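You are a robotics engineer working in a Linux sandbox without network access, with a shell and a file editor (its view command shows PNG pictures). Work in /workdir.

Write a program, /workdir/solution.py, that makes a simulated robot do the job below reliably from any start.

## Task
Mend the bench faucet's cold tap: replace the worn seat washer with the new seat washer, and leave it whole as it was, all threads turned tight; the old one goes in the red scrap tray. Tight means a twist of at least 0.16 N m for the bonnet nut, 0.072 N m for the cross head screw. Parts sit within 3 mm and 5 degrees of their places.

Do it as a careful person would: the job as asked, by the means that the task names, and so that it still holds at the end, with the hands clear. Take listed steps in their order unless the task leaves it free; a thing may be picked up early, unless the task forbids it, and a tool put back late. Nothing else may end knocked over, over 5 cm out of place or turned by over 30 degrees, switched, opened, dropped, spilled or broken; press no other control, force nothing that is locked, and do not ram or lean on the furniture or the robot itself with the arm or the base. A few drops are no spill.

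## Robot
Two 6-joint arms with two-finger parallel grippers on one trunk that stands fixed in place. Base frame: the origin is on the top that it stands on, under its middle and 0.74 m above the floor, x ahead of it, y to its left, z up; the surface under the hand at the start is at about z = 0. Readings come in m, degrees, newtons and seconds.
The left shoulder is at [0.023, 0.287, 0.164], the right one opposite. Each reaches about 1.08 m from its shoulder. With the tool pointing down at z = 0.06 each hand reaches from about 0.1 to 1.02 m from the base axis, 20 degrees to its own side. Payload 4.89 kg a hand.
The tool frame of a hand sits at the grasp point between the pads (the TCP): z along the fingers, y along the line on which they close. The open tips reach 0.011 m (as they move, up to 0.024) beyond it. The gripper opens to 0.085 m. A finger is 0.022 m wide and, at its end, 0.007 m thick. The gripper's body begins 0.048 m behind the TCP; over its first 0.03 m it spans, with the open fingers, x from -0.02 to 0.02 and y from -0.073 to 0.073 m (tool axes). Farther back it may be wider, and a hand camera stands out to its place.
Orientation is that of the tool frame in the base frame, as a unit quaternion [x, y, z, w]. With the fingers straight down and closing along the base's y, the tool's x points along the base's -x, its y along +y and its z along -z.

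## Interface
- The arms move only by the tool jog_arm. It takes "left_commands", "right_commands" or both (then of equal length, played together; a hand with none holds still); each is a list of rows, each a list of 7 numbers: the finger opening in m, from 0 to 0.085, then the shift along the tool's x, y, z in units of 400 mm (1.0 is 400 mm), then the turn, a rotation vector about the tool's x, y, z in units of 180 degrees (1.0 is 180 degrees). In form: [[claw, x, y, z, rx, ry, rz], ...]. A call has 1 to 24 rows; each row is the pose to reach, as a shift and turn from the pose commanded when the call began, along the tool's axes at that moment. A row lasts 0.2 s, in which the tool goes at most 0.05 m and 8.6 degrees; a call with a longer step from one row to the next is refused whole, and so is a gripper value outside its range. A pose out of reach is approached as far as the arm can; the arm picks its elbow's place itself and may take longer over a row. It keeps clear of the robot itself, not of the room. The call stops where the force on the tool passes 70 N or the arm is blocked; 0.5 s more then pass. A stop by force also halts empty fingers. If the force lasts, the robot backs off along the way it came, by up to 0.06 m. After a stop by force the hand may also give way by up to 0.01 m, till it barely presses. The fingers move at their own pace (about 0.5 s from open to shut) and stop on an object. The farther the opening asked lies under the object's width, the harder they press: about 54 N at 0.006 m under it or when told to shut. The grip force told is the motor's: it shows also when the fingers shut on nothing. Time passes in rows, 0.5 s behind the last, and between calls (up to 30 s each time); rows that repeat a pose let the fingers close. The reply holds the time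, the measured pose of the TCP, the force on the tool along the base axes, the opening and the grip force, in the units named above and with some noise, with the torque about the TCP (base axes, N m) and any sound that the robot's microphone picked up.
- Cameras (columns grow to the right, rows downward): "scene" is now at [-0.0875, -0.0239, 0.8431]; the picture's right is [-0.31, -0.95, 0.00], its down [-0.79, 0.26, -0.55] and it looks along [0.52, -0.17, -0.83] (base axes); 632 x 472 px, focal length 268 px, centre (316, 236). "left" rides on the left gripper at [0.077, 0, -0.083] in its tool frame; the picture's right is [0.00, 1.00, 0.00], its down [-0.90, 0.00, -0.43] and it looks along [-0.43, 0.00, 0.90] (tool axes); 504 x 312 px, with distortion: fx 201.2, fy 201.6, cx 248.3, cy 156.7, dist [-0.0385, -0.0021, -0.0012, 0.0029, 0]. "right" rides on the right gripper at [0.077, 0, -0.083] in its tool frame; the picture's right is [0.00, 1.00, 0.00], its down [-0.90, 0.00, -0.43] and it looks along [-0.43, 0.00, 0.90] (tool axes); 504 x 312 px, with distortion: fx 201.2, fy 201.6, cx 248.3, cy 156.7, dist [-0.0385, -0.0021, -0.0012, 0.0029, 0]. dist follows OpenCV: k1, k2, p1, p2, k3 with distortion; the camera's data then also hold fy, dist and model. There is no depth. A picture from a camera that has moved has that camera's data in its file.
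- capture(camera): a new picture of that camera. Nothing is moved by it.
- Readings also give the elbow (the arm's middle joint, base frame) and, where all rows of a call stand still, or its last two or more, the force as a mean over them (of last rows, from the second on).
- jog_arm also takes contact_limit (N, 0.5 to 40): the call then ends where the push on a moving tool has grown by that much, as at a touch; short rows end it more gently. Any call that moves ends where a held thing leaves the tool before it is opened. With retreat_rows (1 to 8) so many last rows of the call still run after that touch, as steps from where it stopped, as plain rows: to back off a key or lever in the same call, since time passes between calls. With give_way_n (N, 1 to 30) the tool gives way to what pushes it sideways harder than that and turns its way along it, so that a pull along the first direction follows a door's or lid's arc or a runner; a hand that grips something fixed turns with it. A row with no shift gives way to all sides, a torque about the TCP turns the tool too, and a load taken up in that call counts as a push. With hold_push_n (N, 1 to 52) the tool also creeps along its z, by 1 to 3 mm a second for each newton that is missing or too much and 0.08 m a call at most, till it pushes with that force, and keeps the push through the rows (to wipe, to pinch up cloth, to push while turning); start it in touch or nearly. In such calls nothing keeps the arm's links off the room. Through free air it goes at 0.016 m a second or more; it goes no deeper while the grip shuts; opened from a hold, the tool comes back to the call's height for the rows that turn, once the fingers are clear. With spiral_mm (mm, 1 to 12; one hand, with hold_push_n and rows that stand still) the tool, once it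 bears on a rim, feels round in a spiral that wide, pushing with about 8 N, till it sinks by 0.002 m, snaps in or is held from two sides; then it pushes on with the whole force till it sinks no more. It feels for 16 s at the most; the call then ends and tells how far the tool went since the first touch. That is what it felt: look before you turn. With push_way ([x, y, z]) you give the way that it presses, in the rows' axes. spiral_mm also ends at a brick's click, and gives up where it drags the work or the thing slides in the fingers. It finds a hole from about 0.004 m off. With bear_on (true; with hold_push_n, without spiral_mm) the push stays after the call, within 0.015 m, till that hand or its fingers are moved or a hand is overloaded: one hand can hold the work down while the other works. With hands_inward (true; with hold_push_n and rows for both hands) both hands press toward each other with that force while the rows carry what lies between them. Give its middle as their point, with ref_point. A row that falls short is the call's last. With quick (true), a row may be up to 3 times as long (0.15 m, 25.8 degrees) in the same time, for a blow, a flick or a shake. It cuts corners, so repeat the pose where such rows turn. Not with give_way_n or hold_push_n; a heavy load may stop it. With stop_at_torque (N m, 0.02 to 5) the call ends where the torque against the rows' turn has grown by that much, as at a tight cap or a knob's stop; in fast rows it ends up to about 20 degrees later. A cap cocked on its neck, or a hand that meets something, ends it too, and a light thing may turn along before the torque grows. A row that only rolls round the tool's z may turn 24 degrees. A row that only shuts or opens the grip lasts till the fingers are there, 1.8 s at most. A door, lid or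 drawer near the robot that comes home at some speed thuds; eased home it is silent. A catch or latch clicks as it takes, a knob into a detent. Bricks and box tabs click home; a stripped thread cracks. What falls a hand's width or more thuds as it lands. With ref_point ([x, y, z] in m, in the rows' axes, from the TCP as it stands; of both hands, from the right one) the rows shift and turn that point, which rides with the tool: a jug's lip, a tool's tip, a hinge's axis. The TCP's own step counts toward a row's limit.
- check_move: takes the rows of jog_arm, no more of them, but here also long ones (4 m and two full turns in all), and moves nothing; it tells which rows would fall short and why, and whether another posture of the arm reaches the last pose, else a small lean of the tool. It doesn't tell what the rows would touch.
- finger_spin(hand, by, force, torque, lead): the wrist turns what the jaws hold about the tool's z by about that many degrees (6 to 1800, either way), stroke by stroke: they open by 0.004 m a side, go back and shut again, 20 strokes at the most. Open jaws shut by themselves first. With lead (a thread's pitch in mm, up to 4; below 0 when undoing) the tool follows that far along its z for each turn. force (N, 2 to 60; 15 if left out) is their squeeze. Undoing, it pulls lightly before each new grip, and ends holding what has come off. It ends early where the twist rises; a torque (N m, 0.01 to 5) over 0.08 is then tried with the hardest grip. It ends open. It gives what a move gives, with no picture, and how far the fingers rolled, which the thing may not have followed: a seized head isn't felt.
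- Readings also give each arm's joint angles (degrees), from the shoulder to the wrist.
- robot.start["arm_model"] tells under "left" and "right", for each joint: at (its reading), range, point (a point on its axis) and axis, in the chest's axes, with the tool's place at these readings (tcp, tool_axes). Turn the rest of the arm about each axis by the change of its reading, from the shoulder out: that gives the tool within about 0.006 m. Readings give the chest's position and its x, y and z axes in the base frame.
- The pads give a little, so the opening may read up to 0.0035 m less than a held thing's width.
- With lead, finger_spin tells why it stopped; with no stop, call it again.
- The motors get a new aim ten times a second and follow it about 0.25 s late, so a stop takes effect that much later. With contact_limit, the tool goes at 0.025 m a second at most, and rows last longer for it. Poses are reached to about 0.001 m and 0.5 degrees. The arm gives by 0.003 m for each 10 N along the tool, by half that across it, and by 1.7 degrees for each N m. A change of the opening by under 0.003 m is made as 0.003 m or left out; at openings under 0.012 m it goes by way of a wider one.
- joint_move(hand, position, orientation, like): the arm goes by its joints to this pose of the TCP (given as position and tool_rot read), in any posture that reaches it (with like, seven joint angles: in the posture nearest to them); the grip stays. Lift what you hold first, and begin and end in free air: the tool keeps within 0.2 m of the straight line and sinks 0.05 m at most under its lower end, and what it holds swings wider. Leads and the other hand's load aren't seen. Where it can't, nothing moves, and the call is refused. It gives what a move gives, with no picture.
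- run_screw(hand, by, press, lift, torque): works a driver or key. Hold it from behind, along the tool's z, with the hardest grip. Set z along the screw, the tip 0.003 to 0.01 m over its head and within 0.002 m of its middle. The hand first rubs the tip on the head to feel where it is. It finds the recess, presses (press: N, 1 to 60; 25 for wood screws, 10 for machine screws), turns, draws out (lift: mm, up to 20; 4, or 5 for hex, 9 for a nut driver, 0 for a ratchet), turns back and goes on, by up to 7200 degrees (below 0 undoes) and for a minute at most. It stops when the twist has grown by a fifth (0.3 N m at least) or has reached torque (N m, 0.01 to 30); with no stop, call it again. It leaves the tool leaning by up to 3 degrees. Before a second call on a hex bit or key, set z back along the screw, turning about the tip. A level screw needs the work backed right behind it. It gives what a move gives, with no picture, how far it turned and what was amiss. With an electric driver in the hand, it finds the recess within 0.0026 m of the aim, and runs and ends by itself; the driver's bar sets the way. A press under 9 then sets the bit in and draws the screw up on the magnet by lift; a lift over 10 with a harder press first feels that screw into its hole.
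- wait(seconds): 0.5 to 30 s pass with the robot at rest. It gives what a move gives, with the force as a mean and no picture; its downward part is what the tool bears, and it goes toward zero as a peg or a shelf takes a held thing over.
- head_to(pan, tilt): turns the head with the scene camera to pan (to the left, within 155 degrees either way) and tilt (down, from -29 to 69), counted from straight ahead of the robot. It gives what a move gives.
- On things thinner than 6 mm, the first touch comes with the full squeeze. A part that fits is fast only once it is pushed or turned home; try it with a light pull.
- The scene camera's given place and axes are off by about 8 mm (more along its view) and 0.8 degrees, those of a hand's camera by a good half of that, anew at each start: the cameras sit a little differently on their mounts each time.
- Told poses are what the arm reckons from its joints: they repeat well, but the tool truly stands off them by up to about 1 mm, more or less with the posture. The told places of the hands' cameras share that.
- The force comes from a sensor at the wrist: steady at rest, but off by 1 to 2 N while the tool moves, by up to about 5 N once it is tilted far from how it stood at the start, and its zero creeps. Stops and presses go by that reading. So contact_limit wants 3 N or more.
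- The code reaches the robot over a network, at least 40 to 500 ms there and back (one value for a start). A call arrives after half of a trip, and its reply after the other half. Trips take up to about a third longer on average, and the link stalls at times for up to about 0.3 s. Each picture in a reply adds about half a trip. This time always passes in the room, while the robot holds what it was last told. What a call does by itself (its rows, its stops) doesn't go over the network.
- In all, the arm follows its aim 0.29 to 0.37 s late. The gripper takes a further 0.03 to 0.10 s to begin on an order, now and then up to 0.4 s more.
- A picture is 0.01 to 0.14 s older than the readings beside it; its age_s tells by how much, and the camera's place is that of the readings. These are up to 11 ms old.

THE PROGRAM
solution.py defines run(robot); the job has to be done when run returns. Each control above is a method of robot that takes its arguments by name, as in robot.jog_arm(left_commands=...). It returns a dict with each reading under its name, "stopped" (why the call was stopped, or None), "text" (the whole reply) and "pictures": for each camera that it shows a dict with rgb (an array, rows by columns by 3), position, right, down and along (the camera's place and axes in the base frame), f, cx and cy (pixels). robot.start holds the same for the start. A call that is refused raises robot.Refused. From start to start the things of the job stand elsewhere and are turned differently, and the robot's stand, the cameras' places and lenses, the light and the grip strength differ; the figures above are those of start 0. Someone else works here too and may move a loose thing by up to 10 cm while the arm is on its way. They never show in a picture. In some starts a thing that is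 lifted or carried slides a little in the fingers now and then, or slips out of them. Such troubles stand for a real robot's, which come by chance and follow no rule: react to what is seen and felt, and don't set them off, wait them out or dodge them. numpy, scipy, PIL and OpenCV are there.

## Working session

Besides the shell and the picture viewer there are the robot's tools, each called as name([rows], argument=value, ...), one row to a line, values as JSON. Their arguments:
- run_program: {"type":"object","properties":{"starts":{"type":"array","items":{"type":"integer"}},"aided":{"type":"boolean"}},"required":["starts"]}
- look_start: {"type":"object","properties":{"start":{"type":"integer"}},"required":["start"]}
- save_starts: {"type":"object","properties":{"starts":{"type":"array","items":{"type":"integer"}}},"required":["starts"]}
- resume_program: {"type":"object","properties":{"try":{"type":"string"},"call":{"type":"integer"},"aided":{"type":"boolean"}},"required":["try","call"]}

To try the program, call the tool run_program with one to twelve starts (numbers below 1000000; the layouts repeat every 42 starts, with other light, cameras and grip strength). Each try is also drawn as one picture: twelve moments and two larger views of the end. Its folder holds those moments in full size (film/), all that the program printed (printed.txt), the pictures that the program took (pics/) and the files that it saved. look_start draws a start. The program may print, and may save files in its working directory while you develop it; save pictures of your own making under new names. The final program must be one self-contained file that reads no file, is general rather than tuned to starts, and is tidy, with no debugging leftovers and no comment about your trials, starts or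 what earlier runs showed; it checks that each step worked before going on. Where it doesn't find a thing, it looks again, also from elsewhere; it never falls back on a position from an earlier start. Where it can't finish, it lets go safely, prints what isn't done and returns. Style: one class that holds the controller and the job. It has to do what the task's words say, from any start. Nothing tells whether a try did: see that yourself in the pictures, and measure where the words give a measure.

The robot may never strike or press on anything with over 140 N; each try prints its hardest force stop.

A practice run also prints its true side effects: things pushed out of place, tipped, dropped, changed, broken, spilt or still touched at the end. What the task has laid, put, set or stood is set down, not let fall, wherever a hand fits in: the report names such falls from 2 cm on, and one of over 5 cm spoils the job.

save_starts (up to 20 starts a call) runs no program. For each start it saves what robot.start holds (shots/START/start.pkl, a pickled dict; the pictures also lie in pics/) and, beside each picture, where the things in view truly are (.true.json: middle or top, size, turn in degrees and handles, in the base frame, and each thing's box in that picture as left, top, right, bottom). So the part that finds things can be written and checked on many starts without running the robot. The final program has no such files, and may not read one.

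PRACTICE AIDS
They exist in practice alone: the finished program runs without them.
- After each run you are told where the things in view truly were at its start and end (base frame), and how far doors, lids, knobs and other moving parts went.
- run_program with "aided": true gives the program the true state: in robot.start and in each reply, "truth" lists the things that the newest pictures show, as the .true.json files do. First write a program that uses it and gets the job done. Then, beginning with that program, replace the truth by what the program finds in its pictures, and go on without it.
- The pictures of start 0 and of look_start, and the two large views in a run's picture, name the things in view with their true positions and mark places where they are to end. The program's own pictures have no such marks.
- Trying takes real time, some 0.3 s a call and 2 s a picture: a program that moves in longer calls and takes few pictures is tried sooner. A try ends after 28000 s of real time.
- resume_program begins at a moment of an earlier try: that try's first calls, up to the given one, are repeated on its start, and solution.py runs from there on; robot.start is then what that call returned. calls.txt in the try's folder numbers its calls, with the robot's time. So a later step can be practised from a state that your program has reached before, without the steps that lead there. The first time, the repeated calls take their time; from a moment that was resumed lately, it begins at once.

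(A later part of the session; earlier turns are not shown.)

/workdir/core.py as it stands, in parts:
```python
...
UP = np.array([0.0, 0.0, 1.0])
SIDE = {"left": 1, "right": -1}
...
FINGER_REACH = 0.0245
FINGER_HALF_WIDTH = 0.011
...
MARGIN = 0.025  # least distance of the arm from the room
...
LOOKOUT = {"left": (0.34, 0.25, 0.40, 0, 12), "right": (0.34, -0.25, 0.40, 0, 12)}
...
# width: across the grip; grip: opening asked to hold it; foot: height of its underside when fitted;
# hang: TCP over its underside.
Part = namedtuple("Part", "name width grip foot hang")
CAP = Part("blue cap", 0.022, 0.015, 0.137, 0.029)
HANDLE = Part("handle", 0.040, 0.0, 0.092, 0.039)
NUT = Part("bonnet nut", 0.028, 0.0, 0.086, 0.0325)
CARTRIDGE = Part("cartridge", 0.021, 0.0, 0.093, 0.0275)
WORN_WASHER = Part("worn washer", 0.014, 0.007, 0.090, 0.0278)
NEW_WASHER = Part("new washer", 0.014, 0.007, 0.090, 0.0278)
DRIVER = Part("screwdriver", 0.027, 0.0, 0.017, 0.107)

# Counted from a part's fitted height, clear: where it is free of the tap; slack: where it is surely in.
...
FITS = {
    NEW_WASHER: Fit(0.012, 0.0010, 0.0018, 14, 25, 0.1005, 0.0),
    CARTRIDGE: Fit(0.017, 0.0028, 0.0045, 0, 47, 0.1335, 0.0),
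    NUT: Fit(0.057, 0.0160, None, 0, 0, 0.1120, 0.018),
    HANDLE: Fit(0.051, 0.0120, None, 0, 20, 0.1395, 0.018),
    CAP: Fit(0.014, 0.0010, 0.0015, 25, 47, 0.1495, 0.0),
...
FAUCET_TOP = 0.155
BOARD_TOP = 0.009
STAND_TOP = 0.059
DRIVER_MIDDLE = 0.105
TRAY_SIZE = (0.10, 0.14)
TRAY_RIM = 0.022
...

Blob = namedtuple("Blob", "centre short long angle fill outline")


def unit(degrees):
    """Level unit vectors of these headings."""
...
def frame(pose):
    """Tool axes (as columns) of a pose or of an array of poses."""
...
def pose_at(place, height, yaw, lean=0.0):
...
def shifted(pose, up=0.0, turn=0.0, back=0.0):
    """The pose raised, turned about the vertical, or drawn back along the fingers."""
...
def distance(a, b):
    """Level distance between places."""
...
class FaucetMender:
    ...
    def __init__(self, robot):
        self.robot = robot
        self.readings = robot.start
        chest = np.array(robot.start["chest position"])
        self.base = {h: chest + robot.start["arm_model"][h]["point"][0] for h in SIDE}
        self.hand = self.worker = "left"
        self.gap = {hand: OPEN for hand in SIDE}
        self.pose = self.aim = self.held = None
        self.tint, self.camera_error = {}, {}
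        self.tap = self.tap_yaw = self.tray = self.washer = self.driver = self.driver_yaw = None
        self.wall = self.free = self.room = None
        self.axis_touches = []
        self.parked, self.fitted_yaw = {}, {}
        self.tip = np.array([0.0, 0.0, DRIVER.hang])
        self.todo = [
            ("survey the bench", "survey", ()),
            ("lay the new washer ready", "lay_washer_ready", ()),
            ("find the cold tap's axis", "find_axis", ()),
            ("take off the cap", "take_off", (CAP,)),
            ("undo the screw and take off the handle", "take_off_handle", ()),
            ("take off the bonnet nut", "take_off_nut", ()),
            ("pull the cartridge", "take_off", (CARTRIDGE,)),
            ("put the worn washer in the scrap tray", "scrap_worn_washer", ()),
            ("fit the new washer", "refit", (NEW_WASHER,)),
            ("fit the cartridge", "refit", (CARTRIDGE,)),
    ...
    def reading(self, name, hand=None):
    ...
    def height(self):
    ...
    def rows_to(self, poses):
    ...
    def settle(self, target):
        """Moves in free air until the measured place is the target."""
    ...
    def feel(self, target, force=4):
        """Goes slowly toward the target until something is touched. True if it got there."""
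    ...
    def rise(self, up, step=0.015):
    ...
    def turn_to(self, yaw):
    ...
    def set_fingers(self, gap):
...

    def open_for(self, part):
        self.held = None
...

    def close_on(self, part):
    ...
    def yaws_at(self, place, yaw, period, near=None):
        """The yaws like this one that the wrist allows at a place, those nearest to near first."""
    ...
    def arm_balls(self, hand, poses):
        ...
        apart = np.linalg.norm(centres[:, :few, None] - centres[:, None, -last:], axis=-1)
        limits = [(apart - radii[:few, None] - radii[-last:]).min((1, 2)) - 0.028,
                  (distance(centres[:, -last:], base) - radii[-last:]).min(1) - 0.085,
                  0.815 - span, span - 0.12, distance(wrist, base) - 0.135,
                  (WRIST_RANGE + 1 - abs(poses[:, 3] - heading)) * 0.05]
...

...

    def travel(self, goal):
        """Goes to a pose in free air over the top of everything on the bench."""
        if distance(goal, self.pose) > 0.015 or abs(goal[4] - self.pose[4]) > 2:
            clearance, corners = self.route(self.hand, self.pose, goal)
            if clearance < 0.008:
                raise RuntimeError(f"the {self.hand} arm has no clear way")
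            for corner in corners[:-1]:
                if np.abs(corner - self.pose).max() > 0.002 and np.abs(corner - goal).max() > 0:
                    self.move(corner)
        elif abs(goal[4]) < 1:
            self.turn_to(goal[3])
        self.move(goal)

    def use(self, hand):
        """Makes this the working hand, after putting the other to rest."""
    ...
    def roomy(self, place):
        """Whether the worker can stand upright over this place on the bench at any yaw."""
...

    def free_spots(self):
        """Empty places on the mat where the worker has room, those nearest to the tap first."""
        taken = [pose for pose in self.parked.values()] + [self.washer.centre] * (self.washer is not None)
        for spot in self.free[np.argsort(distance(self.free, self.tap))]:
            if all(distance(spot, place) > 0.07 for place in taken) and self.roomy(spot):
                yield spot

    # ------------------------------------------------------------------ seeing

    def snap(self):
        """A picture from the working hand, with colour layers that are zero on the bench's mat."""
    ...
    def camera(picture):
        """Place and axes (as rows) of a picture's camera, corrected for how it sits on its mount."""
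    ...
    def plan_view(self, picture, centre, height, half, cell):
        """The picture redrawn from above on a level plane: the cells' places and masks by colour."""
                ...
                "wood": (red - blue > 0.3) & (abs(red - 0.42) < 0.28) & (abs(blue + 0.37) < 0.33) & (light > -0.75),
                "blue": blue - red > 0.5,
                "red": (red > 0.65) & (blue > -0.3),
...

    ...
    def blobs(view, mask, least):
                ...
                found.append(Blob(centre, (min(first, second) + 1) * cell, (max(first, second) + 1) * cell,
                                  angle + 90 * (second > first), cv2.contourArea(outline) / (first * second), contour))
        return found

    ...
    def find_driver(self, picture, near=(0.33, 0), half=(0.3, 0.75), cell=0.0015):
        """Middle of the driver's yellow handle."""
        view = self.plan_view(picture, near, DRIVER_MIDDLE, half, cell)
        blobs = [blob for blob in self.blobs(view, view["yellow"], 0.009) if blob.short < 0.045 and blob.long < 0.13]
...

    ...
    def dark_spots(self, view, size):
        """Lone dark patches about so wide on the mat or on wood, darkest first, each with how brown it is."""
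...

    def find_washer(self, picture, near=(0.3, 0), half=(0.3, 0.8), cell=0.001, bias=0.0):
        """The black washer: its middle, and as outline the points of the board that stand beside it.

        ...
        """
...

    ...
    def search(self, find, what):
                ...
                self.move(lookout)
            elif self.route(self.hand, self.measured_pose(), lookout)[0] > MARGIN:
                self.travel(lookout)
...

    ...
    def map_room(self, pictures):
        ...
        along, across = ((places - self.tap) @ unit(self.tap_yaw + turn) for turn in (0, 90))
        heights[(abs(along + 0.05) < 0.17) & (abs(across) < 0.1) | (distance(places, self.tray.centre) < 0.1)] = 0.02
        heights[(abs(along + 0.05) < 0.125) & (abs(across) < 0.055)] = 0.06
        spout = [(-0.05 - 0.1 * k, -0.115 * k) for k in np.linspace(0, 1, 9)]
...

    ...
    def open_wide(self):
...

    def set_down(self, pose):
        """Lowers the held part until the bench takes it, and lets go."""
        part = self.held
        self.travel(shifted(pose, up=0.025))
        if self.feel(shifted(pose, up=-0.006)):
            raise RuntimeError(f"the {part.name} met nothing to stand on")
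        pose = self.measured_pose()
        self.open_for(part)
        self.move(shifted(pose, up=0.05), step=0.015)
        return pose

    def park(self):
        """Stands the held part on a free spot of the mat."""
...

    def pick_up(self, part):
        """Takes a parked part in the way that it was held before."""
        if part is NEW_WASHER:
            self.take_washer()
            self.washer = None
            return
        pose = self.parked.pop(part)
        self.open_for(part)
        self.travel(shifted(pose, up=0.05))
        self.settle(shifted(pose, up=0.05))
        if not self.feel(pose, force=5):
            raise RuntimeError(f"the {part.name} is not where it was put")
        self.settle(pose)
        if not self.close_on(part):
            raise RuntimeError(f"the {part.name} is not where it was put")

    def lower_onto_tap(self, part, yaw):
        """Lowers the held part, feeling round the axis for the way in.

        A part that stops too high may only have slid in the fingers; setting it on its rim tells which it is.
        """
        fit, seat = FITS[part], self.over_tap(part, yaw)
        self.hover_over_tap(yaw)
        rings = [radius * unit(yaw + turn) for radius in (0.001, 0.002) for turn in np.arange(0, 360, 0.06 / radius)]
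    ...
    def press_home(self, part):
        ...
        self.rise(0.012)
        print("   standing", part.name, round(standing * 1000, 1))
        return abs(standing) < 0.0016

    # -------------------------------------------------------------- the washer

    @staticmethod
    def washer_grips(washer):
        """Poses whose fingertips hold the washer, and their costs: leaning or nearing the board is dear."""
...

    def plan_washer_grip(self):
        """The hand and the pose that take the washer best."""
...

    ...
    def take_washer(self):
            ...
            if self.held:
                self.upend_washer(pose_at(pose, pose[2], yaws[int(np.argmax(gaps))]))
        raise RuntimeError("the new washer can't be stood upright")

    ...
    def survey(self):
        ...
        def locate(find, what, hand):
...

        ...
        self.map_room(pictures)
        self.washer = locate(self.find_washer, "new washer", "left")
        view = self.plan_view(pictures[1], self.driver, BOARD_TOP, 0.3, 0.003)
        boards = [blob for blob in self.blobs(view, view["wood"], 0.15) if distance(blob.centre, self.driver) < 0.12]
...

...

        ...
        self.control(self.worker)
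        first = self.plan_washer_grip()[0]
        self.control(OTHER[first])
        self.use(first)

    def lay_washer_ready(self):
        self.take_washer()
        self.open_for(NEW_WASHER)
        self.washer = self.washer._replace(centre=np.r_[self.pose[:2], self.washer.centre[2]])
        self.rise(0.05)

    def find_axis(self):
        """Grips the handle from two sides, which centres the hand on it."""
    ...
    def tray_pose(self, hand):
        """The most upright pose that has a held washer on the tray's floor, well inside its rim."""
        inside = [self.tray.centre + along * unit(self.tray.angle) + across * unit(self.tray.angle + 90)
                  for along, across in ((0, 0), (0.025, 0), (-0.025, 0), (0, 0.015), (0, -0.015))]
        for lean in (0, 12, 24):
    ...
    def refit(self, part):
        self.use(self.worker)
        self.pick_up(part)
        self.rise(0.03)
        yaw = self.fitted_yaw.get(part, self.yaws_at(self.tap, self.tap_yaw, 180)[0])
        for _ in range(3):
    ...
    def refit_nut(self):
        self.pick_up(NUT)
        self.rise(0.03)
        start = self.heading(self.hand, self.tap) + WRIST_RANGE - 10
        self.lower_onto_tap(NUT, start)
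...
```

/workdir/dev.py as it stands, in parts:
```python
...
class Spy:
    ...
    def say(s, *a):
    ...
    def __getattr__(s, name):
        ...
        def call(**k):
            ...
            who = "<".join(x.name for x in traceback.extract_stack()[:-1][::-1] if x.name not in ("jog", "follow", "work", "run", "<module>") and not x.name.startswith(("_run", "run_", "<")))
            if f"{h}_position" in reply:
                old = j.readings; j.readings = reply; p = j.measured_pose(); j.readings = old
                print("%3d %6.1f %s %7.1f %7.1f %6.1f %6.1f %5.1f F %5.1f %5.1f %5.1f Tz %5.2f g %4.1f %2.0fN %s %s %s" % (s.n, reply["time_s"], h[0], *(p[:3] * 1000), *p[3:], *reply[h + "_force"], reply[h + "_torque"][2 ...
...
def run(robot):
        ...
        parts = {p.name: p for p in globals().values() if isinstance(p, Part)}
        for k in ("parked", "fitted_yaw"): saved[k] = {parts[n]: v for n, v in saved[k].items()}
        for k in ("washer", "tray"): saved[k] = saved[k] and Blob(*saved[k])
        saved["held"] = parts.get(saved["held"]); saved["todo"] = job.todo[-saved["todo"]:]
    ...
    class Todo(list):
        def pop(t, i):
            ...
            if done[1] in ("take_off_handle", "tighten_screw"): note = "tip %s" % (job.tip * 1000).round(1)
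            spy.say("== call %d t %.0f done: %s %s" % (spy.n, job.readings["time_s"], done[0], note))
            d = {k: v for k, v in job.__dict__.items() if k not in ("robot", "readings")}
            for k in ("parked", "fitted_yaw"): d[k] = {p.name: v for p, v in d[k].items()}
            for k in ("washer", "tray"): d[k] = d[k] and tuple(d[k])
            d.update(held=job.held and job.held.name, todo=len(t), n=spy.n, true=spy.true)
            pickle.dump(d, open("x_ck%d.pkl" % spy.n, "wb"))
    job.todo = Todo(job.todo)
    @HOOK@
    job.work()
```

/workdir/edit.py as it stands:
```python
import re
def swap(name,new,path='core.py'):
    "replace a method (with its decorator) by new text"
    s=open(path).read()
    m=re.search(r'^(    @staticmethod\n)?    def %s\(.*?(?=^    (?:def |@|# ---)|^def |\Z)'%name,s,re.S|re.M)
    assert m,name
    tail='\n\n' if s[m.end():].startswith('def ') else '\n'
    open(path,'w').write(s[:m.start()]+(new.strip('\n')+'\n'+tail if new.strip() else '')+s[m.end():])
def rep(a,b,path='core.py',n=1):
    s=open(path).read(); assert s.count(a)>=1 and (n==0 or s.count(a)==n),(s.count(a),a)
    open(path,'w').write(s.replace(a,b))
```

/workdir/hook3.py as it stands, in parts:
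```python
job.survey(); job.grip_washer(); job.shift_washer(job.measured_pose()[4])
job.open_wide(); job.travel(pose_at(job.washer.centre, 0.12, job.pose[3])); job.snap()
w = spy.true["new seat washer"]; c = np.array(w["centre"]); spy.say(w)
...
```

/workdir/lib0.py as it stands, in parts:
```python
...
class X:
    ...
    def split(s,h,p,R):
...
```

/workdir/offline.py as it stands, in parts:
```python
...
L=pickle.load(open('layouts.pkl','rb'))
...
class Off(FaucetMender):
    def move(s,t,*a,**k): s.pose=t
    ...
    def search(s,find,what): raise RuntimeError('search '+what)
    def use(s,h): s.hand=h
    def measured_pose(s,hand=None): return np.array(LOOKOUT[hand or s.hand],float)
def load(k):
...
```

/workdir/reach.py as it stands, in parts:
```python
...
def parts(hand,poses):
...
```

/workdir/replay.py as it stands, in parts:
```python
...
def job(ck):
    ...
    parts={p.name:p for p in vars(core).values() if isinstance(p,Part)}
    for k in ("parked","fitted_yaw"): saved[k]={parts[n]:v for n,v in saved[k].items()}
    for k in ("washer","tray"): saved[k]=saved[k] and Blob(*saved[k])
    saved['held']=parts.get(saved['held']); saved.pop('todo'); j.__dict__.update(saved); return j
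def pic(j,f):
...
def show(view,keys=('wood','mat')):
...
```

View /workdir/v/m.png

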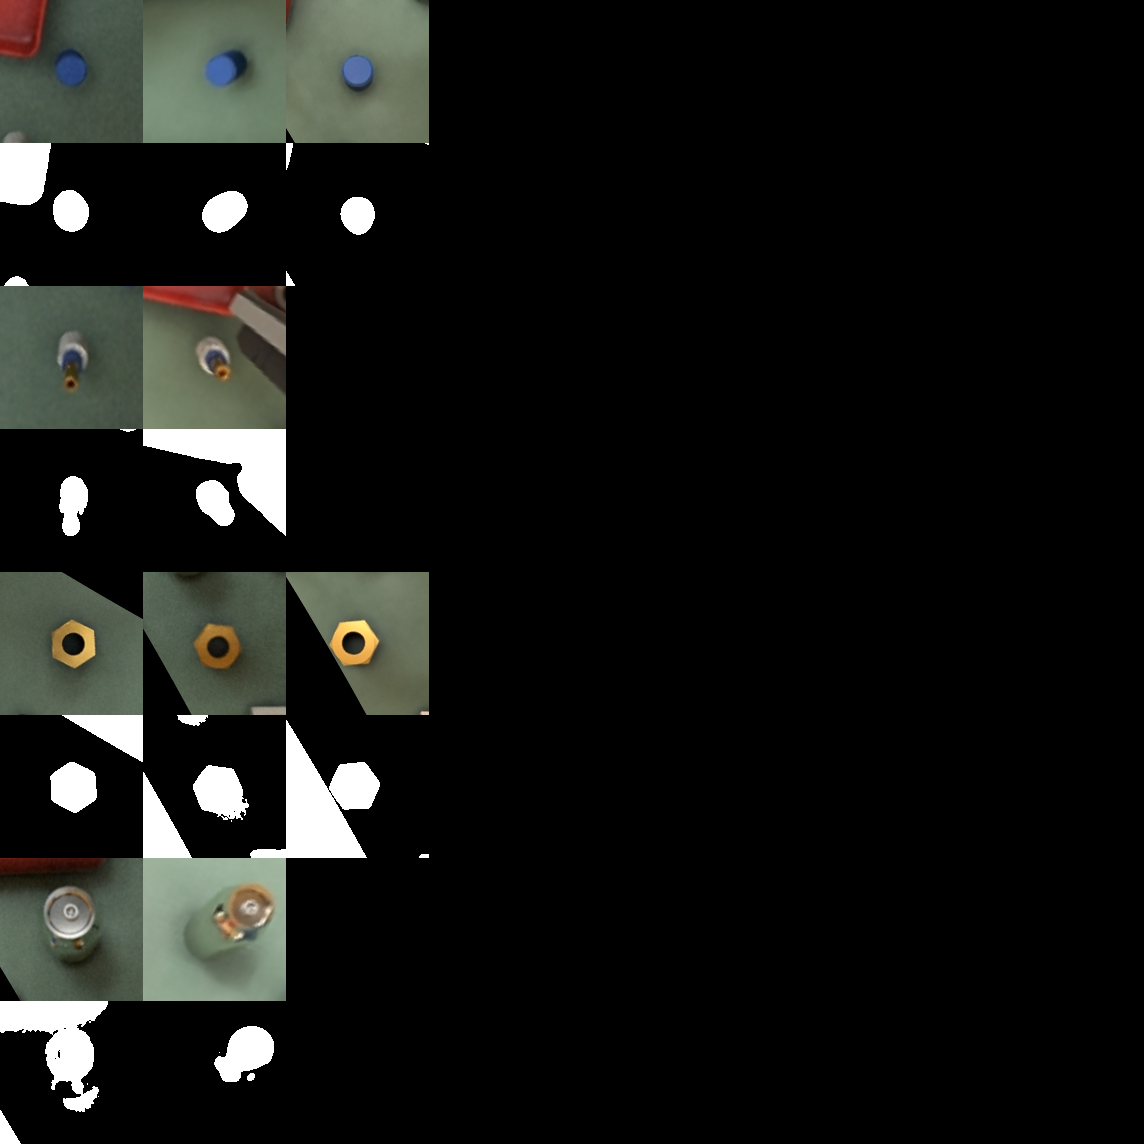

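```bash
cd /workdir && python - <<'E'
from edit import *
rep('''# hang: TCP over its underside.
Part = namedtuple("Part", "name width grip foot hang")
CAP = Part("blue cap", 0.022, 0.015, 0.137, 0.029)
HANDLE = Part("handle", 0.040, 0.0, 0.092, 0.039)
NUT = Part("bonnet nut", 0.028, 0.0, 0.086, 0.0325)
CARTRIDGE = Part("cartridge", 0.021, 0.0, 0.093, 0.0275)
WORN_WASHER = Part("worn washer", 0.014, 0.007, 0.090, 0.0278)
NEW_WASHER = Part("new washer", 0.014, 0.007, 0.090, 0.0278)
DRIVER = Part("screwdriver", 0.027, 0.0, 0.017, 0.107)
''','''# hang: TCP over its underside; sight: height over its underside of the middle of what a picture shows.
Part = namedtuple("Part", "name width length grip foot hang sight")
CAP = Part("blue cap", 0.022, 0.014, 0.015, 0.137, 0.029, 0.007)
HANDLE = Part("handle", 0.040, 0.048, 0.0, 0.092, 0.039, 0.042)
NUT = Part("bonnet nut", 0.028, 0.026, 0.0, 0.086, 0.0325, 0.013)
CARTRIDGE = Part("cartridge", 0.021, 0.041, 0.0, 0.093, 0.0275, 0.017)
WORN_WASHER = Part("worn washer", 0.014, 0.011, 0.007, 0.090, 0.0278, 0.006)
NEW_WASHER = Part("new washer", 0.014, 0.011, 0.007, 0.090, 0.0278, 0.006)
DRIVER = Part("screwdriver", 0.027, 0.137, 0.0, 0.017, 0.107, 0.088)
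''')
rep('''Blob = namedtuple("Blob", "centre short long angle fill outline")
''','''Blob = namedtuple("Blob", "centre short long angle fill")
# Where a loose part rests, and the points of its neighbours counted from there.
Place = namedtuple("Place", "foot around", defaults=[np.zeros((0, 3))])
''')
rep("cv2.contourArea(outline) / (first * second), contour))","cv2.contourArea(outline) / (first * second)))")
rep("self.tap = self.tap_yaw = self.tray = self.washer = self.driver = self.driver_yaw = None","self.tap = self.tap_yaw = self.tray = self.driver = self.driver_yaw = None")
rep("self.parked, self.fitted_yaw = {}, {}","self.loose, self.parked, self.fitted_yaw = {}, {}, {}")
rep('''.min((1, 2)) - 0.028,
                  (distance(centres[:, -last:], base) - radii[-last:]).min(1) - 0.085,
                  0.815 - span, span - 0.12, distance(wrist, base) - 0.135,''','''.min((1, 2)) - 0.003,
                  (distance(centres[:, -last:], base) - radii[-last:]).min(1) - 0.06,
                  0.835 - span, span - 0.135, distance(wrist, base) - 0.13,''')
swap("route",'''
    def reaches(self, corners):
        """Asks the robot whether the working arm gets along these corners and a little below the last."""
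        corners = [self.pose, *corners, shifted(corners[-1], up=-0.008)]
        poses = np.concatenate([np.linspace(a, b, 4)[1:] for a, b in zip(corners, corners[1:])])
        return "short" not in self.robot.check_move(**{self.hand + "_commands": self.rows_to(poses).tolist()})["text"]

    def route(self, goal, *onward, margin=MARGIN):
        """Corners of a clear way to the goal, up, across and down, and on from there. None if there is none."""
        level = FAUCET_TOP + 0.03 + (self.held.hang if self.held else FINGER_REACH)
        above = [shifted(pose, up=max(0, level - pose[2])) for pose in (self.pose, goal)]
        detours = [[pose_at(LOOKOUT[self.hand][:2] + np.array(shift), level + 0.02, (self.pose[3] + goal[3]) / 2)]
                   for shift in ((0.02, 0), (0.02, -0.2 * SIDE[self.hand]))]
        for detour in [[]] + detours:
            corners = [above[0], *detour, above[1], goal, *onward]
            poses = np.concatenate([np.linspace(a, b, 9)[1:] for a, b in zip(corners, corners[1:])])
            if self.clearance(self.hand, poses).min() > margin and self.reaches(corners):
                return corners
        return None
''')
swap("travel",'''
    def travel(self, goal):
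        """Goes to a pose in free air over the top of everything on the bench."""
        if distance(goal, self.pose) > 0.015 or abs(goal[4] - self.pose[4]) > 2:
            corners = self.route(goal) or self.route(goal, margin=0.008)
            if not corners:
                raise RuntimeError(f"the {self.hand} arm has no clear way")
            for corner in corners[:-1]:
                if np.abs(corner - self.pose).max() > 0.002 and np.abs(corner - goal).max() > 0:
                    self.move(corner)
        elif abs(goal[4]) < 1:
            self.turn_to(goal[3])
        self.move(goal)
''')
swap("free_spots",'''
    def free_spots(self):
        """Empty places on the mat where the worker has room, those nearest to the tap first."""
        taken = [place.foot for part, place in self.loose.items() if part is not self.held]
        for spot in self.free[np.argsort(distance(self.free, self.tap))]:
            if all(distance(spot, place) > 0.08 for place in taken) and self.roomy(spot):
                yield spot
''')
rep('''"blue": blue - red > 0.5,''','''"odd": (abs(red) > 0.16) | (abs(blue) > 0.2) | (abs(light + 0.25) > 0.8),
                "blue": blue - red > 0.5,''')
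swap("find_washer",'''
    def stands_alone(self, part, picture, seen):
        """Whether what a picture shows at this point is none of the other things on and at the bench."""
        eye = self.camera(picture)[0]
        low, *sight = eye + (seen - eye) * (np.r_[0.01, 0.05:0.15:0.01][:, None] - eye[2]) / (seen[2] - eye[2])
        others = [(place.foot, 0.8 * other.width) for other, place in self.loose.items() if other is not part]
        others += [(self.driver, 0.04), ((0, 0), 0.08)] + [(place, 0.1) for place in self.base.values()]
        return self.room.query(sight)[0].min() > 0.02 and all(distance(low, at) > radius for at, radius in others)

    def find_washer(self, picture, near, half, cell, bias):
        """The black washer, on the board or beside it.

        At the board's edge a positive bias favours its lying on the board, a negative one on the mat.
        """
        view = self.plan_view(picture, near, 0.01, half, cell)
        eye = self.camera(picture)[0]
        patches = ndimage.label(ndimage.binary_opening(view["wood"], iterations=round(0.003 / cell)))[0]
        for blob, brown in self.dark_spots(view, NEW_WASHER.width):
            if blob.short < 0.0105 or brown > 0.8 or not self.stands_alone(NEW_WASHER, picture, blob.centre):
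                continue
            middles = NEW_WASHER.sight + np.array([[0], [BOARD_TOP]])
            low, high = eye + (blob.centre - eye) * (middles - eye[2]) / (0.01 - eye[2]) - NEW_WASHER.sight * UP
            near = (patches > 0) & (distance(view["places"], low) < 0.045)
            board = view["places"][near]
            if len(board) > 20:
                nearest = patches[near] == patches[near][np.argmin(distance(board, low))]
                hull = cv2.convexHull(board[nearest, :2].astype(np.float32))
                inside = sum(cv2.pointPolygonTest(hull, tuple(place[:2]), True) for place in (low, high))
                if inside + 0.007 + bias > 0:
                    return Place(high)
            return Place(low, board[::max(1, len(board) // 1500)] - low)
        return None

    def find_part(self, part, picture, near, half=0.13, cell=0.0005, bias=0.0):
        """The place of a loose part: of the lone patches of its size on the mat, the one nearest to near."""
        if part is NEW_WASHER:
            return self.find_washer(picture, near, half, cell, bias)
        view = self.plan_view(picture, near, part.sight, half, cell)
        steps = round(0.002 / cell)
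        odd = ndimage.binary_opening(ndimage.binary_closing(view["odd"], iterations=steps // 2), iterations=steps)
        least, most = sorted([part.width, part.length])
        blobs = [blob for blob in self.blobs(view, odd, 0.7 * least)
                 if blob.short < 1.5 * part.width and blob.long < 1.8 * most and self.stands_alone(part, picture, blob.centre)]
        if not blobs:
            return None
        blob = min(blobs, key=lambda blob: distance(blob.centre, near))
        reach = distance(view["places"], blob.centre)
        around = view["places"][odd & (reach > 0.7 * blob.long) & (reach < most + 0.035)] - blob.centre
        return Place(blob.centre * [1, 1, 0], around[::max(1, len(around) // 1500)])

    def search_part(self, part):
        self.loose[part] = self.search(lambda picture: self.find_part(part, picture, *BENCH), part.name)
''')
rep('''TRAY_SIZE = (0.10''','''BENCH = ((0.3, 0), (0.3, 0.8), 0.001)  # middle, half size and cell of a plan view of the whole bench
TRAY_SIZE = (0.10''')
rep("elif self.route(self.hand, self.measured_pose(), lookout)[0] > MARGIN:","elif self.route(lookout):")
swap("set_down",'''
    def set_down(self, pose):
        """Lowers the held part until the bench takes it, and lets go. Gives the pose where it did."""
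        part = self.held
        self.travel(shifted(pose, up=0.025))
        if self.feel(shifted(pose, up=-0.006)):
            raise RuntimeError(f"the {part.name} met nothing to stand on")
        pose = self.measured_pose()
        self.open_for(part)
        self.move(shifted(pose, up=0.05), step=0.015)
        return pose
''')
swap("park",'''
    def note_parked(self, part, pose, floor=0.0):
        self.parked[part] = pose_at(pose, floor + part.hang, pose[3])
        self.loose[part] = Place(np.r_[pose[:2], floor])

    def park(self):
        """Stands the held part on a free spot of the mat."""
        part = self.held
        self.fitted_yaw.setdefault(part, self.pose[3])
        for spot in self.free_spots():
            pose = pose_at(spot, part.hang, self.yaws_at(spot, self.pose[3], 15, near=self.pose[3])[0])
            if self.route(pose):
                return self.note_parked(part, self.set_down(pose))
        raise RuntimeError(f"there is no room for the {part.name}")
''')
swap("pick_up",'''
    def pick_up(self, part):
        """Takes a part in the way that it was held before if it still stands where it was put, else afresh."""
        pose = self.parked.pop(part, None)
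        if pose is not None:
            self.open_wide()
            self.travel(shifted(pose, up=0.06))
            seen = self.find_part(part, self.snap(), pose[:2])
            self.loose[part] = seen or self.loose[part]
            if seen and distance(seen.foot, pose) < 0.009:
                self.open_for(part)
                self.settle(shifted(pose, up=0.05))
                if self.feel(pose, force=5):
                    self.settle(pose)
                    self.close_on(part)
                if not self.held:
                    self.open_for(part)
                    self.rise(0.05)
        if not self.held:
            self.take_loose(part)
        del self.loose[part]
        self.rise(0.03)
''')
rep("# -------------------------------------------------------------- the washer","# ------------------------------------------------------------- loose parts")
swap("washer_grips",'''
    def loose_grips(self, part):
        """Poses whose fingertips hold a loose part, and their costs: leaning or nearing a neighbour is dear."""
        foot, around = self.loose[part]
        yaws = np.arange(-240.0, 241, 10)
        ahead, across = around @ unit(yaws).T, abs(around @ unit(yaws + 90).T) - part.width / 2 - 0.016
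        poses, costs = [], []
        for lean in (0, 15, -15, 25, -25, 35, 45, 55):
            sine, cosine = np.sin(np.radians(lean)), np.cos(np.radians(lean))
            middle = -np.sign(lean) * min(FINGER_HALF_WIDTH, 0.005 + 0.00012 * abs(lean))
            pads = np.clip(middle + np.array([0, 0.004, -0.004, 0.007, -0.007]), -FINGER_HALF_WIDTH, FINGER_HALF_WIDTH)
            beside = abs(ahead - pads[:, None, None] * cosine) - FINGER_HALF_WIDTH * cosine - 0.008 * abs(sine)
            spare = np.maximum(beside, across).min(1, initial=0.006)
            cost = 100 * abs(pads - middle)[:, None] - 250 * spare + 5 * (spare < 0.0015) + 10 * (spare < -0.002)
            pad = pads[cost.argmin(0), None]
            axes = frame([(0, 0, 0, yaw, lean) for yaw in yaws])
            tips = foot + (0.0015 + FINGER_HALF_WIDTH * abs(sine) + pad * sine) * UP - pad * axes[..., 0]
            poses.append(np.column_stack([tips - FINGER_REACH * axes[..., 2], yaws, np.full(len(yaws), lean)]))
            costs.append(cost.min(0) + 1.5 * (lean != 0) + abs(lean) / 25)
        return np.concatenate(poses), np.concatenate(costs)
''')
swap("plan_washer_grip",'''
    def grip_choices(self, part):
        """For each hand the grips that its arm has room for, best first; the better hand comes first."""
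        poses, costs = self.loose_grips(part)
        change, choices = abs(poses[:, 3:] - self.pose[3:]), []
        for hand in SIDE:
            clearance = np.min([self.clearance(hand, poses + [0, 0, up, 0, 0]) for up in (0, 0.08, 0.18)], 0)
            cost = costs + 2 * (hand != self.worker) + 2 * (hand != self.hand) - 30 * np.minimum(clearance, 0.07)
            cost += change.sum(1) / 300 + 0.5 * (change.max(1) > 3)
            order = [k for k in np.argsort(cost) if clearance[k] > MARGIN]
            if order:
                choices.append((cost[order[0]], hand, poses[order]))
        return [choice[1:] for choice in sorted(choices, key=lambda choice: choice[0])]

    def plan_grip(self, part):
        """Changes to the hand that takes a loose part best, and gives the pose."""
        for hand, poses in self.grip_choices(part):
            self.use(hand)
            for pose in poses[:40]:
                if self.route(shifted(pose, back=0.06), shifted(pose, up=0.05), pose):
                    return pose
        raise RuntimeError(f"no hand can reach the {part.name}")
''')
swap("grip_washer",'''
    def grip_loose(self, part):
        """Shuts a hand on a loose part, wherever and however it lies."""
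        biases = [0.0, 0.008, -0.008, 0.0]
        for _ in range(12):
            pose = self.plan_grip(part)
            self.open_wide()
            self.travel(shifted(pose, back=0.06))
            seen = self.find_part(part, self.snap(), self.loose[part].foot, bias=biases[0])
            if not seen:
                self.search_part(part)
                continue
            self.loose[part], hand = seen, self.hand
            better = self.plan_grip(part)
            if hand != self.hand or distance(better, pose) > 0.012 or any(better[3:] != pose[3:]):
                continue
            self.open_for(part)
            self.settle(shifted(better, up=part.length + 0.012))
            self.feel(better)
            if self.height() < better[2] + 0.003 and self.close_on(part):
                return
            biases.append(biases.pop(0))
            self.open_for(part)
            self.rise(0.05)
        raise RuntimeError(f"the {part.name} can't be gripped")
''')
swap("shift_washer",'''
    def shift_loose(self, lean):
        """Carries the part just gripped to a free spot and sets it down at this lean of the hand."""
        part, held = self.held, self.measured_pose()
        middle = min(part.width, part.length) / 2 * UP
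        offset = (self.loose[part].foot + middle - held[:3]) @ frame(held)
        self.move(shifted(held, up=0.03), step=0.01)
        for spot in self.free_spots():
            for yaw in self.yaws_at(spot, held[3], 30, near=held[3]):
                pose = np.r_[spot + middle + 0.001 * UP - frame((0, 0, 0, yaw, lean)) @ offset, yaw, lean]
                if self.route(pose):
                    self.set_down(pose)
                    self.loose[part] = Place(spot)
                    return
        raise RuntimeError(f"there is no room for the {part.name}")
''')
swap("take_washer",'''
    def take_loose(self, part):
        """Ends with the worker holding the part upright and centred between its fingers."""
        for _ in range(6):
            self.grip_loose(part)
            pose, (foot, around) = self.measured_pose(), self.loose[part]
            if self.hand != self.worker or abs(pose[4]) > 2 or len(around) or not self.roomy(foot):
                self.shift_loose(pose[4])
                continue
            aside = self.yaws_at(pose, pose[3] + (60 if part is NUT else 90), 180, near=pose[3])[0]
            yaws, gaps = [aside, pose[3]] * (2 if part is NUT else 1), []
            for yaw in yaws:
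                self.open_for(part, spare=0.025)
                self.turn_to(yaw)
                self.settle(pose_at(pose, foot[2] + part.hang, yaw))
                self.close_on(part)
                gaps.append(self.reading("finger_gap"))
            self.loose[part] = Place(np.r_[pose[:2], foot[2]])
            if self.held and abs(gaps[-1] - gaps[-2]) < 0.001:
                return
            if self.held:
                self.upend(part, pose_at(pose, pose[2], yaws[int(np.argmax(gaps))]))
        raise RuntimeError(f"the {part.name} can't be stood upright")
''')
swap("upend_washer",'''
    def upend(self, part, pose):
        """Takes the lying part by its round sides and tips it onto its end."""
        self.open_for(part)
        self.turn_to(pose[3])
        self.settle(pose + [*(0.006 * frame(pose)[:, 0]), 0, 0])
        if self.close_on(part):
            self.shift_loose(62)
''')
swap("open_for",'''
    def open_for(self, part, spare=0.015):
        self.held = None
        self.set_fingers(part.width + spare)
''')
rep('''        self.washer = locate(self.find_washer, "new washer", "left")
''','''        self.loose[NEW_WASHER] = locate(lambda picture: self.find_part(NEW_WASHER, picture, *BENCH), "new washer", "left")
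''')
rep('''        first = self.plan_washer_grip()[0]
''','''        first = next((hand for hand, _ in self.grip_choices(NEW_WASHER)), self.worker)
''')
swap("lay_washer_ready",'''
    def lay_washer_ready(self):
        self.take_loose(NEW_WASHER)
        self.note_parked(NEW_WASHER, self.measured_pose(), self.loose[NEW_WASHER].foot[2])
        self.open_for(NEW_WASHER)
        self.rise(0.05)
''')
rep('''        self.pick_up(part)
        self.rise(0.03)
''','''        self.pick_up(part)
''')
rep('''        self.pick_up(NUT)
        self.rise(0.03)
''','''        self.pick_up(NUT)
''')
rep('''        heights[(abs(along + 0.05) < 0.17) & (abs(across) < 0.1) | (distance(places, self.tray.centre) < 0.1)] = 0.02
''','''        known = (abs(along + 0.05) < 0.17) & (abs(across) < 0.1) | (distance(places, self.tray.centre) < 0.1)
        heights[known] = 0.02 * ~low[known]
''')
rep("for along, across in ((0, 0), (0.025, 0), (-0.025, 0), (0, 0.015), (0, -0.015))]","for along in (0, 0.02, -0.02, 0.035, -0.035) for across in (0, 0.018, -0.018)]")
rep("DRIVER_MIDDLE = 0.105\n","")
rep("near, DRIVER_MIDDLE, half","near, DRIVER.foot + DRIVER.sight, half")
# harness
rep('for k in ("parked", "fitted_yaw"): saved[k] = {parts[n]: v for n, v in saved[k].items()}','saved["loose"] = {n: Place(*v) for n, v in saved["loose"].items()}\n        for k in ("parked", "fitted_yaw", "loose"): saved[k] = {parts[n]: v for n, v in saved[k].items()}','dev.py')
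rep('for k in ("washer", "tray"): saved[k]','for k in ("tray",): saved[k]','dev.py')
rep('for k in ("washer", "tray"): d[k] = d[k] and tuple(d[k])','d["tray"] = tuple(d["tray"]); d["loose"] = {p.name: tuple(v) for p, v in d["loose"].items()}','dev.py')
rep('''spy.say("== call %d t %.0f done: %s %s" % (spy.n, job.readings["time_s"], done[0], note))''','''print("== call %d t %.0f done: %s %s" % (spy.n, job.readings["time_s"], done[0], note), file=spy.log, flush=True)''','dev.py')
rep('''            if f"{h}_position" in reply:
''','''            if name == "check_move":
                if "short" in reply["text"]: print("%3d check: short %s" % (s.n, who[:60]), file=s.log, flush=True)
                return reply
            if f"{h}_position" in reply:
''','dev.py')
rep('''        print("   standing", part.name, round(standing * 1000, 1))
''','')
rep('''    job.todo = Todo(job.todo)
''','''    job.todo = Todo(job.todo)
    def note(name, show):
        f = getattr(job, name)
        def g(*a, **k):
            r = f(*a, **k); print("   ~" + name, show(r, *a), file=spy.log, flush=True); return r
        setattr(job, name, g)
    def seen(r, part, *a):
        t = [o for n, o in spy.true.items() if part.name.split()[-1] in n and (part.name[:3] in n or "washer" not in n)]
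        return "%s %s true %s tilt %s" % (part.name, r and "%s n=%d err %.1f" % (r.foot, len(r.around), 1000 * distance(r.foot, t[0]["centre"]) if t else -1), t and t[0]["centre"], t and t[0].get("tilt"))
    note("find_part", seen)
    note("press_home", lambda r, part: "%s %s %.1f" % (part.name, r, 1000 * (job.height() - 0.012 - FITS[part].top - FINGER_REACH)))
''','dev.py')
rep('''    for k in ("parked","fitted_yaw"): saved[k]={parts[n]:v for n,v in saved[k].items()}
    for k in ("washer","tray"): saved[k]=saved[k] and Blob(*saved[k])
''','''    saved['loose']={n:Place(*v) for n,v in saved.get('loose',{}).items()}
    for k in ("parked","fitted_yaw","loose"): saved[k]={parts[n]:v for n,v in saved[k].items()}
    saved['tray']=Blob(*saved['tray'][:5])
''','replay.py')
E
cat > t1.py <<'E'
from offline import *
import sys
Off.reaches=lambda s,c:True
for k in map(int,sys.argv[1:]):
    t0=time.process_time()
    l=L[k]
    try: j=load(k)
    except RuntimeError as e: print(k,e); continue
    err=lambda p,n:'%3.0f'%(1000*distance(p,l[n]['centre'])) if n in l else '  -'
    ch=j.grip_choices(NEW_WASHER); h,ps=ch[0]; p=ps[0]; w=j.loose[NEW_WASHER].foot
    P,C=j.loose_grips(NEW_WASHER); c=C[np.argmin(abs(P-p).sum(1))]
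    spots=[]
    for i in range(6):
        s=next(j.free_spots(),None)
        if s is None: break
        j.loose[CAP._replace(name=str(i))]=Place(s); spots.append(distance(s,j.tap))
    tp=j.tray_pose(j.worker)
    print('%2d'%k,'wash',err(w,'new seat washer'),'%2.0f'%(1000*(w[2]+0.006-l['new seat washer']['centre'][2])),j.worker[0],h[0],p[3:],'cost %.1f'%c,'n',[len(q) for _,q in ch],'clr %2.0f'%(1000*j.clearance(h,p)[0]),'spots',len(spots),'%.2f'%max(spots+[0]),'tray',tp if tp is None else tp[4],'%.1fs'%(time.process_time()-t0))
E
(python t1.py $(seq 0 20) > v/o1 2>&1 & python t1.py $(seq 21 41) > v/o2 2>&1; wait); cat v/o1 v/o2
```

```text
 0 wash   7 -1 l l [40. 25.] cost 18.7 n [3] clr 27 spots 6 0.20 tray 0.0 3.0s
 1 wash   1  0 l l [-40.   0.] cost -1.5 n [147, 131] clr 74 spots 6 0.32 tray 24.0 4.0s
 2 wash   7  0 r r [-80.   0.] cost -1.5 n [72, 61] clr 49 spots 6 0.24 tray 0.0 3.8s
3 search faucet
 4 wash   7  0 l l [ 0. 15.] cost 0.6 n [36] clr 30 spots 6 0.25 tray 12.0 4.7s
 5 wash   8  0 l l [ 0. 15.] cost 0.6 n [75] clr 60 spots 6 0.23 tray 0.0 2.4s
 6 wash   6  0 l l [-40.  15.] cost 0.6 n [18] clr 31 spots 6 0.20 tray 0.0 2.2s
 7 wash   7  0 l l [0. 0.] cost -1.5 n [135, 130] clr 47 spots 6 0.49 tray 24.0 10.4s
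 8 wash   9  0 l l [0. 0.] cost -1.5 n [120, 107] clr 47 spots 6 0.26 tray 12.0 2.7s
 9 wash   6  0 r r [0. 0.] cost -1.5 n [98, 47] clr 43 spots 6 0.23 tray 12.0 3.7s
10 wash   8  0 l l [ 0. 25.] cost 1.0 n [35] clr 40 spots 6 0.20 tray 0.0 2.4s
11 search faucet
12 wash  12  0 l l [ 0. 15.] cost 0.6 n [44] clr 37 spots 6 0.21 tray 0.0 2.7s
13 wash  10  0 r r [-70.   0.] cost -1.5 n [44, 35] clr 25 spots 6 0.25 tray 0.0 3.3s
14 wash   3  0 l l [-60.  25.] cost 1.0 n [58] clr 68 spots 6 0.31 tray 24.0 4.2s
15 wash   5  0 l l [-170.  -25.] cost 1.9 n [48, 1] clr 27 spots 6 0.23 tray None 3.4s
16 wash   6  0 r r [0. 0.] cost -1.5 n [90, 60] clr 35 spots 6 0.22 tray 12.0 2.4s
17 wash   7  0 l l [-40.  25.] cost 1.0 n [62] clr 74 spots 6 0.22 tray 12.0 1.8s
18 wash   3  0 r r [-10.   0.] cost -1.5 n [114, 44] clr 44 spots 6 0.26 tray 0.0 4.1s
19 wash   4  0 l l [-40.  35.] cost 1.4 n [32] clr 68 spots 6 0.23 tray 0.0 3.6s
20 wash   8  0 r r [-20.   0.] cost -1.5 n [112, 46] clr 27 spots 6 0.29 tray 0.0 3.4s
21 search faucet
22 wash   2  0 r r [0. 0.] cost -1.5 n [145, 144] clr 70 spots 6 0.24 tray 0.0 4.2s
23 wash   1  0 l l [ 0. 15.] cost 0.6 n [59, 1] clr 34 spots 6 0.17 tray 12.0 2.2s
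24 wash   6 -1 r r [80.  0.] cost -0.1 n [137, 66] clr 47 spots 6 0.26 tray 0.0 5.8s
25 wash   4  0 l l [-30.  25.] cost 1.0 n [53, 4] clr 74 spots 6 0.20 tray 0.0 2.6s
26 wash   7  0 r r [-60.  15.] cost 0.6 n [22, 53] clr 29 spots 6 0.33 tray 0.0 5.9s
27 wash  12  0 r r [-20.   0.] cost -1.5 n [59, 33] clr 29 spots 6 0.33 tray 0.0 3.8s
28 wash   5  0 r r [30.  0.] cost -1.5 n [55, 46] clr 32 spots 6 0.27 tray 0.0 5.8s
29 wash   9 -1 l l [ 0. 25.] cost 1.5 n [60, 6] clr 28 spots 6 0.24 tray 24.0 5.4s
30 wash   7  0 r r [-40.  15.] cost 0.6 n [82, 34] clr 53 spots 6 0.31 tray 0.0 6.9s
31 wash   7  0 l l [-20.  35.] cost 1.4 n [18] clr 35 spots 6 0.28 tray 0.0 3.5s
32 wash   6  0 l l [70. 25.] cost 1.0 n [27] clr 42 spots 6 0.17 tray 0.0 2.1s
33 wash   6  0 l l [-50.  35.] cost 1.4 n [34] clr 56 spots 6 0.16 tray 0.0 1.9s
34 wash   3  0 l l [0. 0.] cost -1.5 n [146, 109] clr 48 spots 6 0.26 tray 24.0 5.1s
35 wash   9  0 l l [ 0. 45.] cost 1.8 n [14] clr 45 spots 6 0.20 tray 0.0 2.4s
36 wash  10  0 l l [-40.  15.] cost 0.6 n [14] clr 35 spots 6 0.21 tray 0.0 2.5s
37 wash   8  0 r l [-70.  25.] cost 1.0 n [57] clr 76 spots 6 0.23 tray 0.0 1.7s
38 wash   9  0 l l [ 0. 15.] cost 0.6 n [59, 7] clr 33 spots 6 0.46 tray 12.0 10.2s
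39 wash   8  0 l l [-10.  25.] cost 1.0 n [18] clr 45 spots 6 0.22 tray 0.0 2.4s
40 wash   4  0 l l [-50.  25.] cost 1.0 n [58, 5] clr 76 spots 6 0.19 tray 12.0 2.7s
41 wash   6  0 r r [20.  0.] cost -1.5 n [105, 36] clr 47 spots 6 0.22 tray 0.0 3.0s
```

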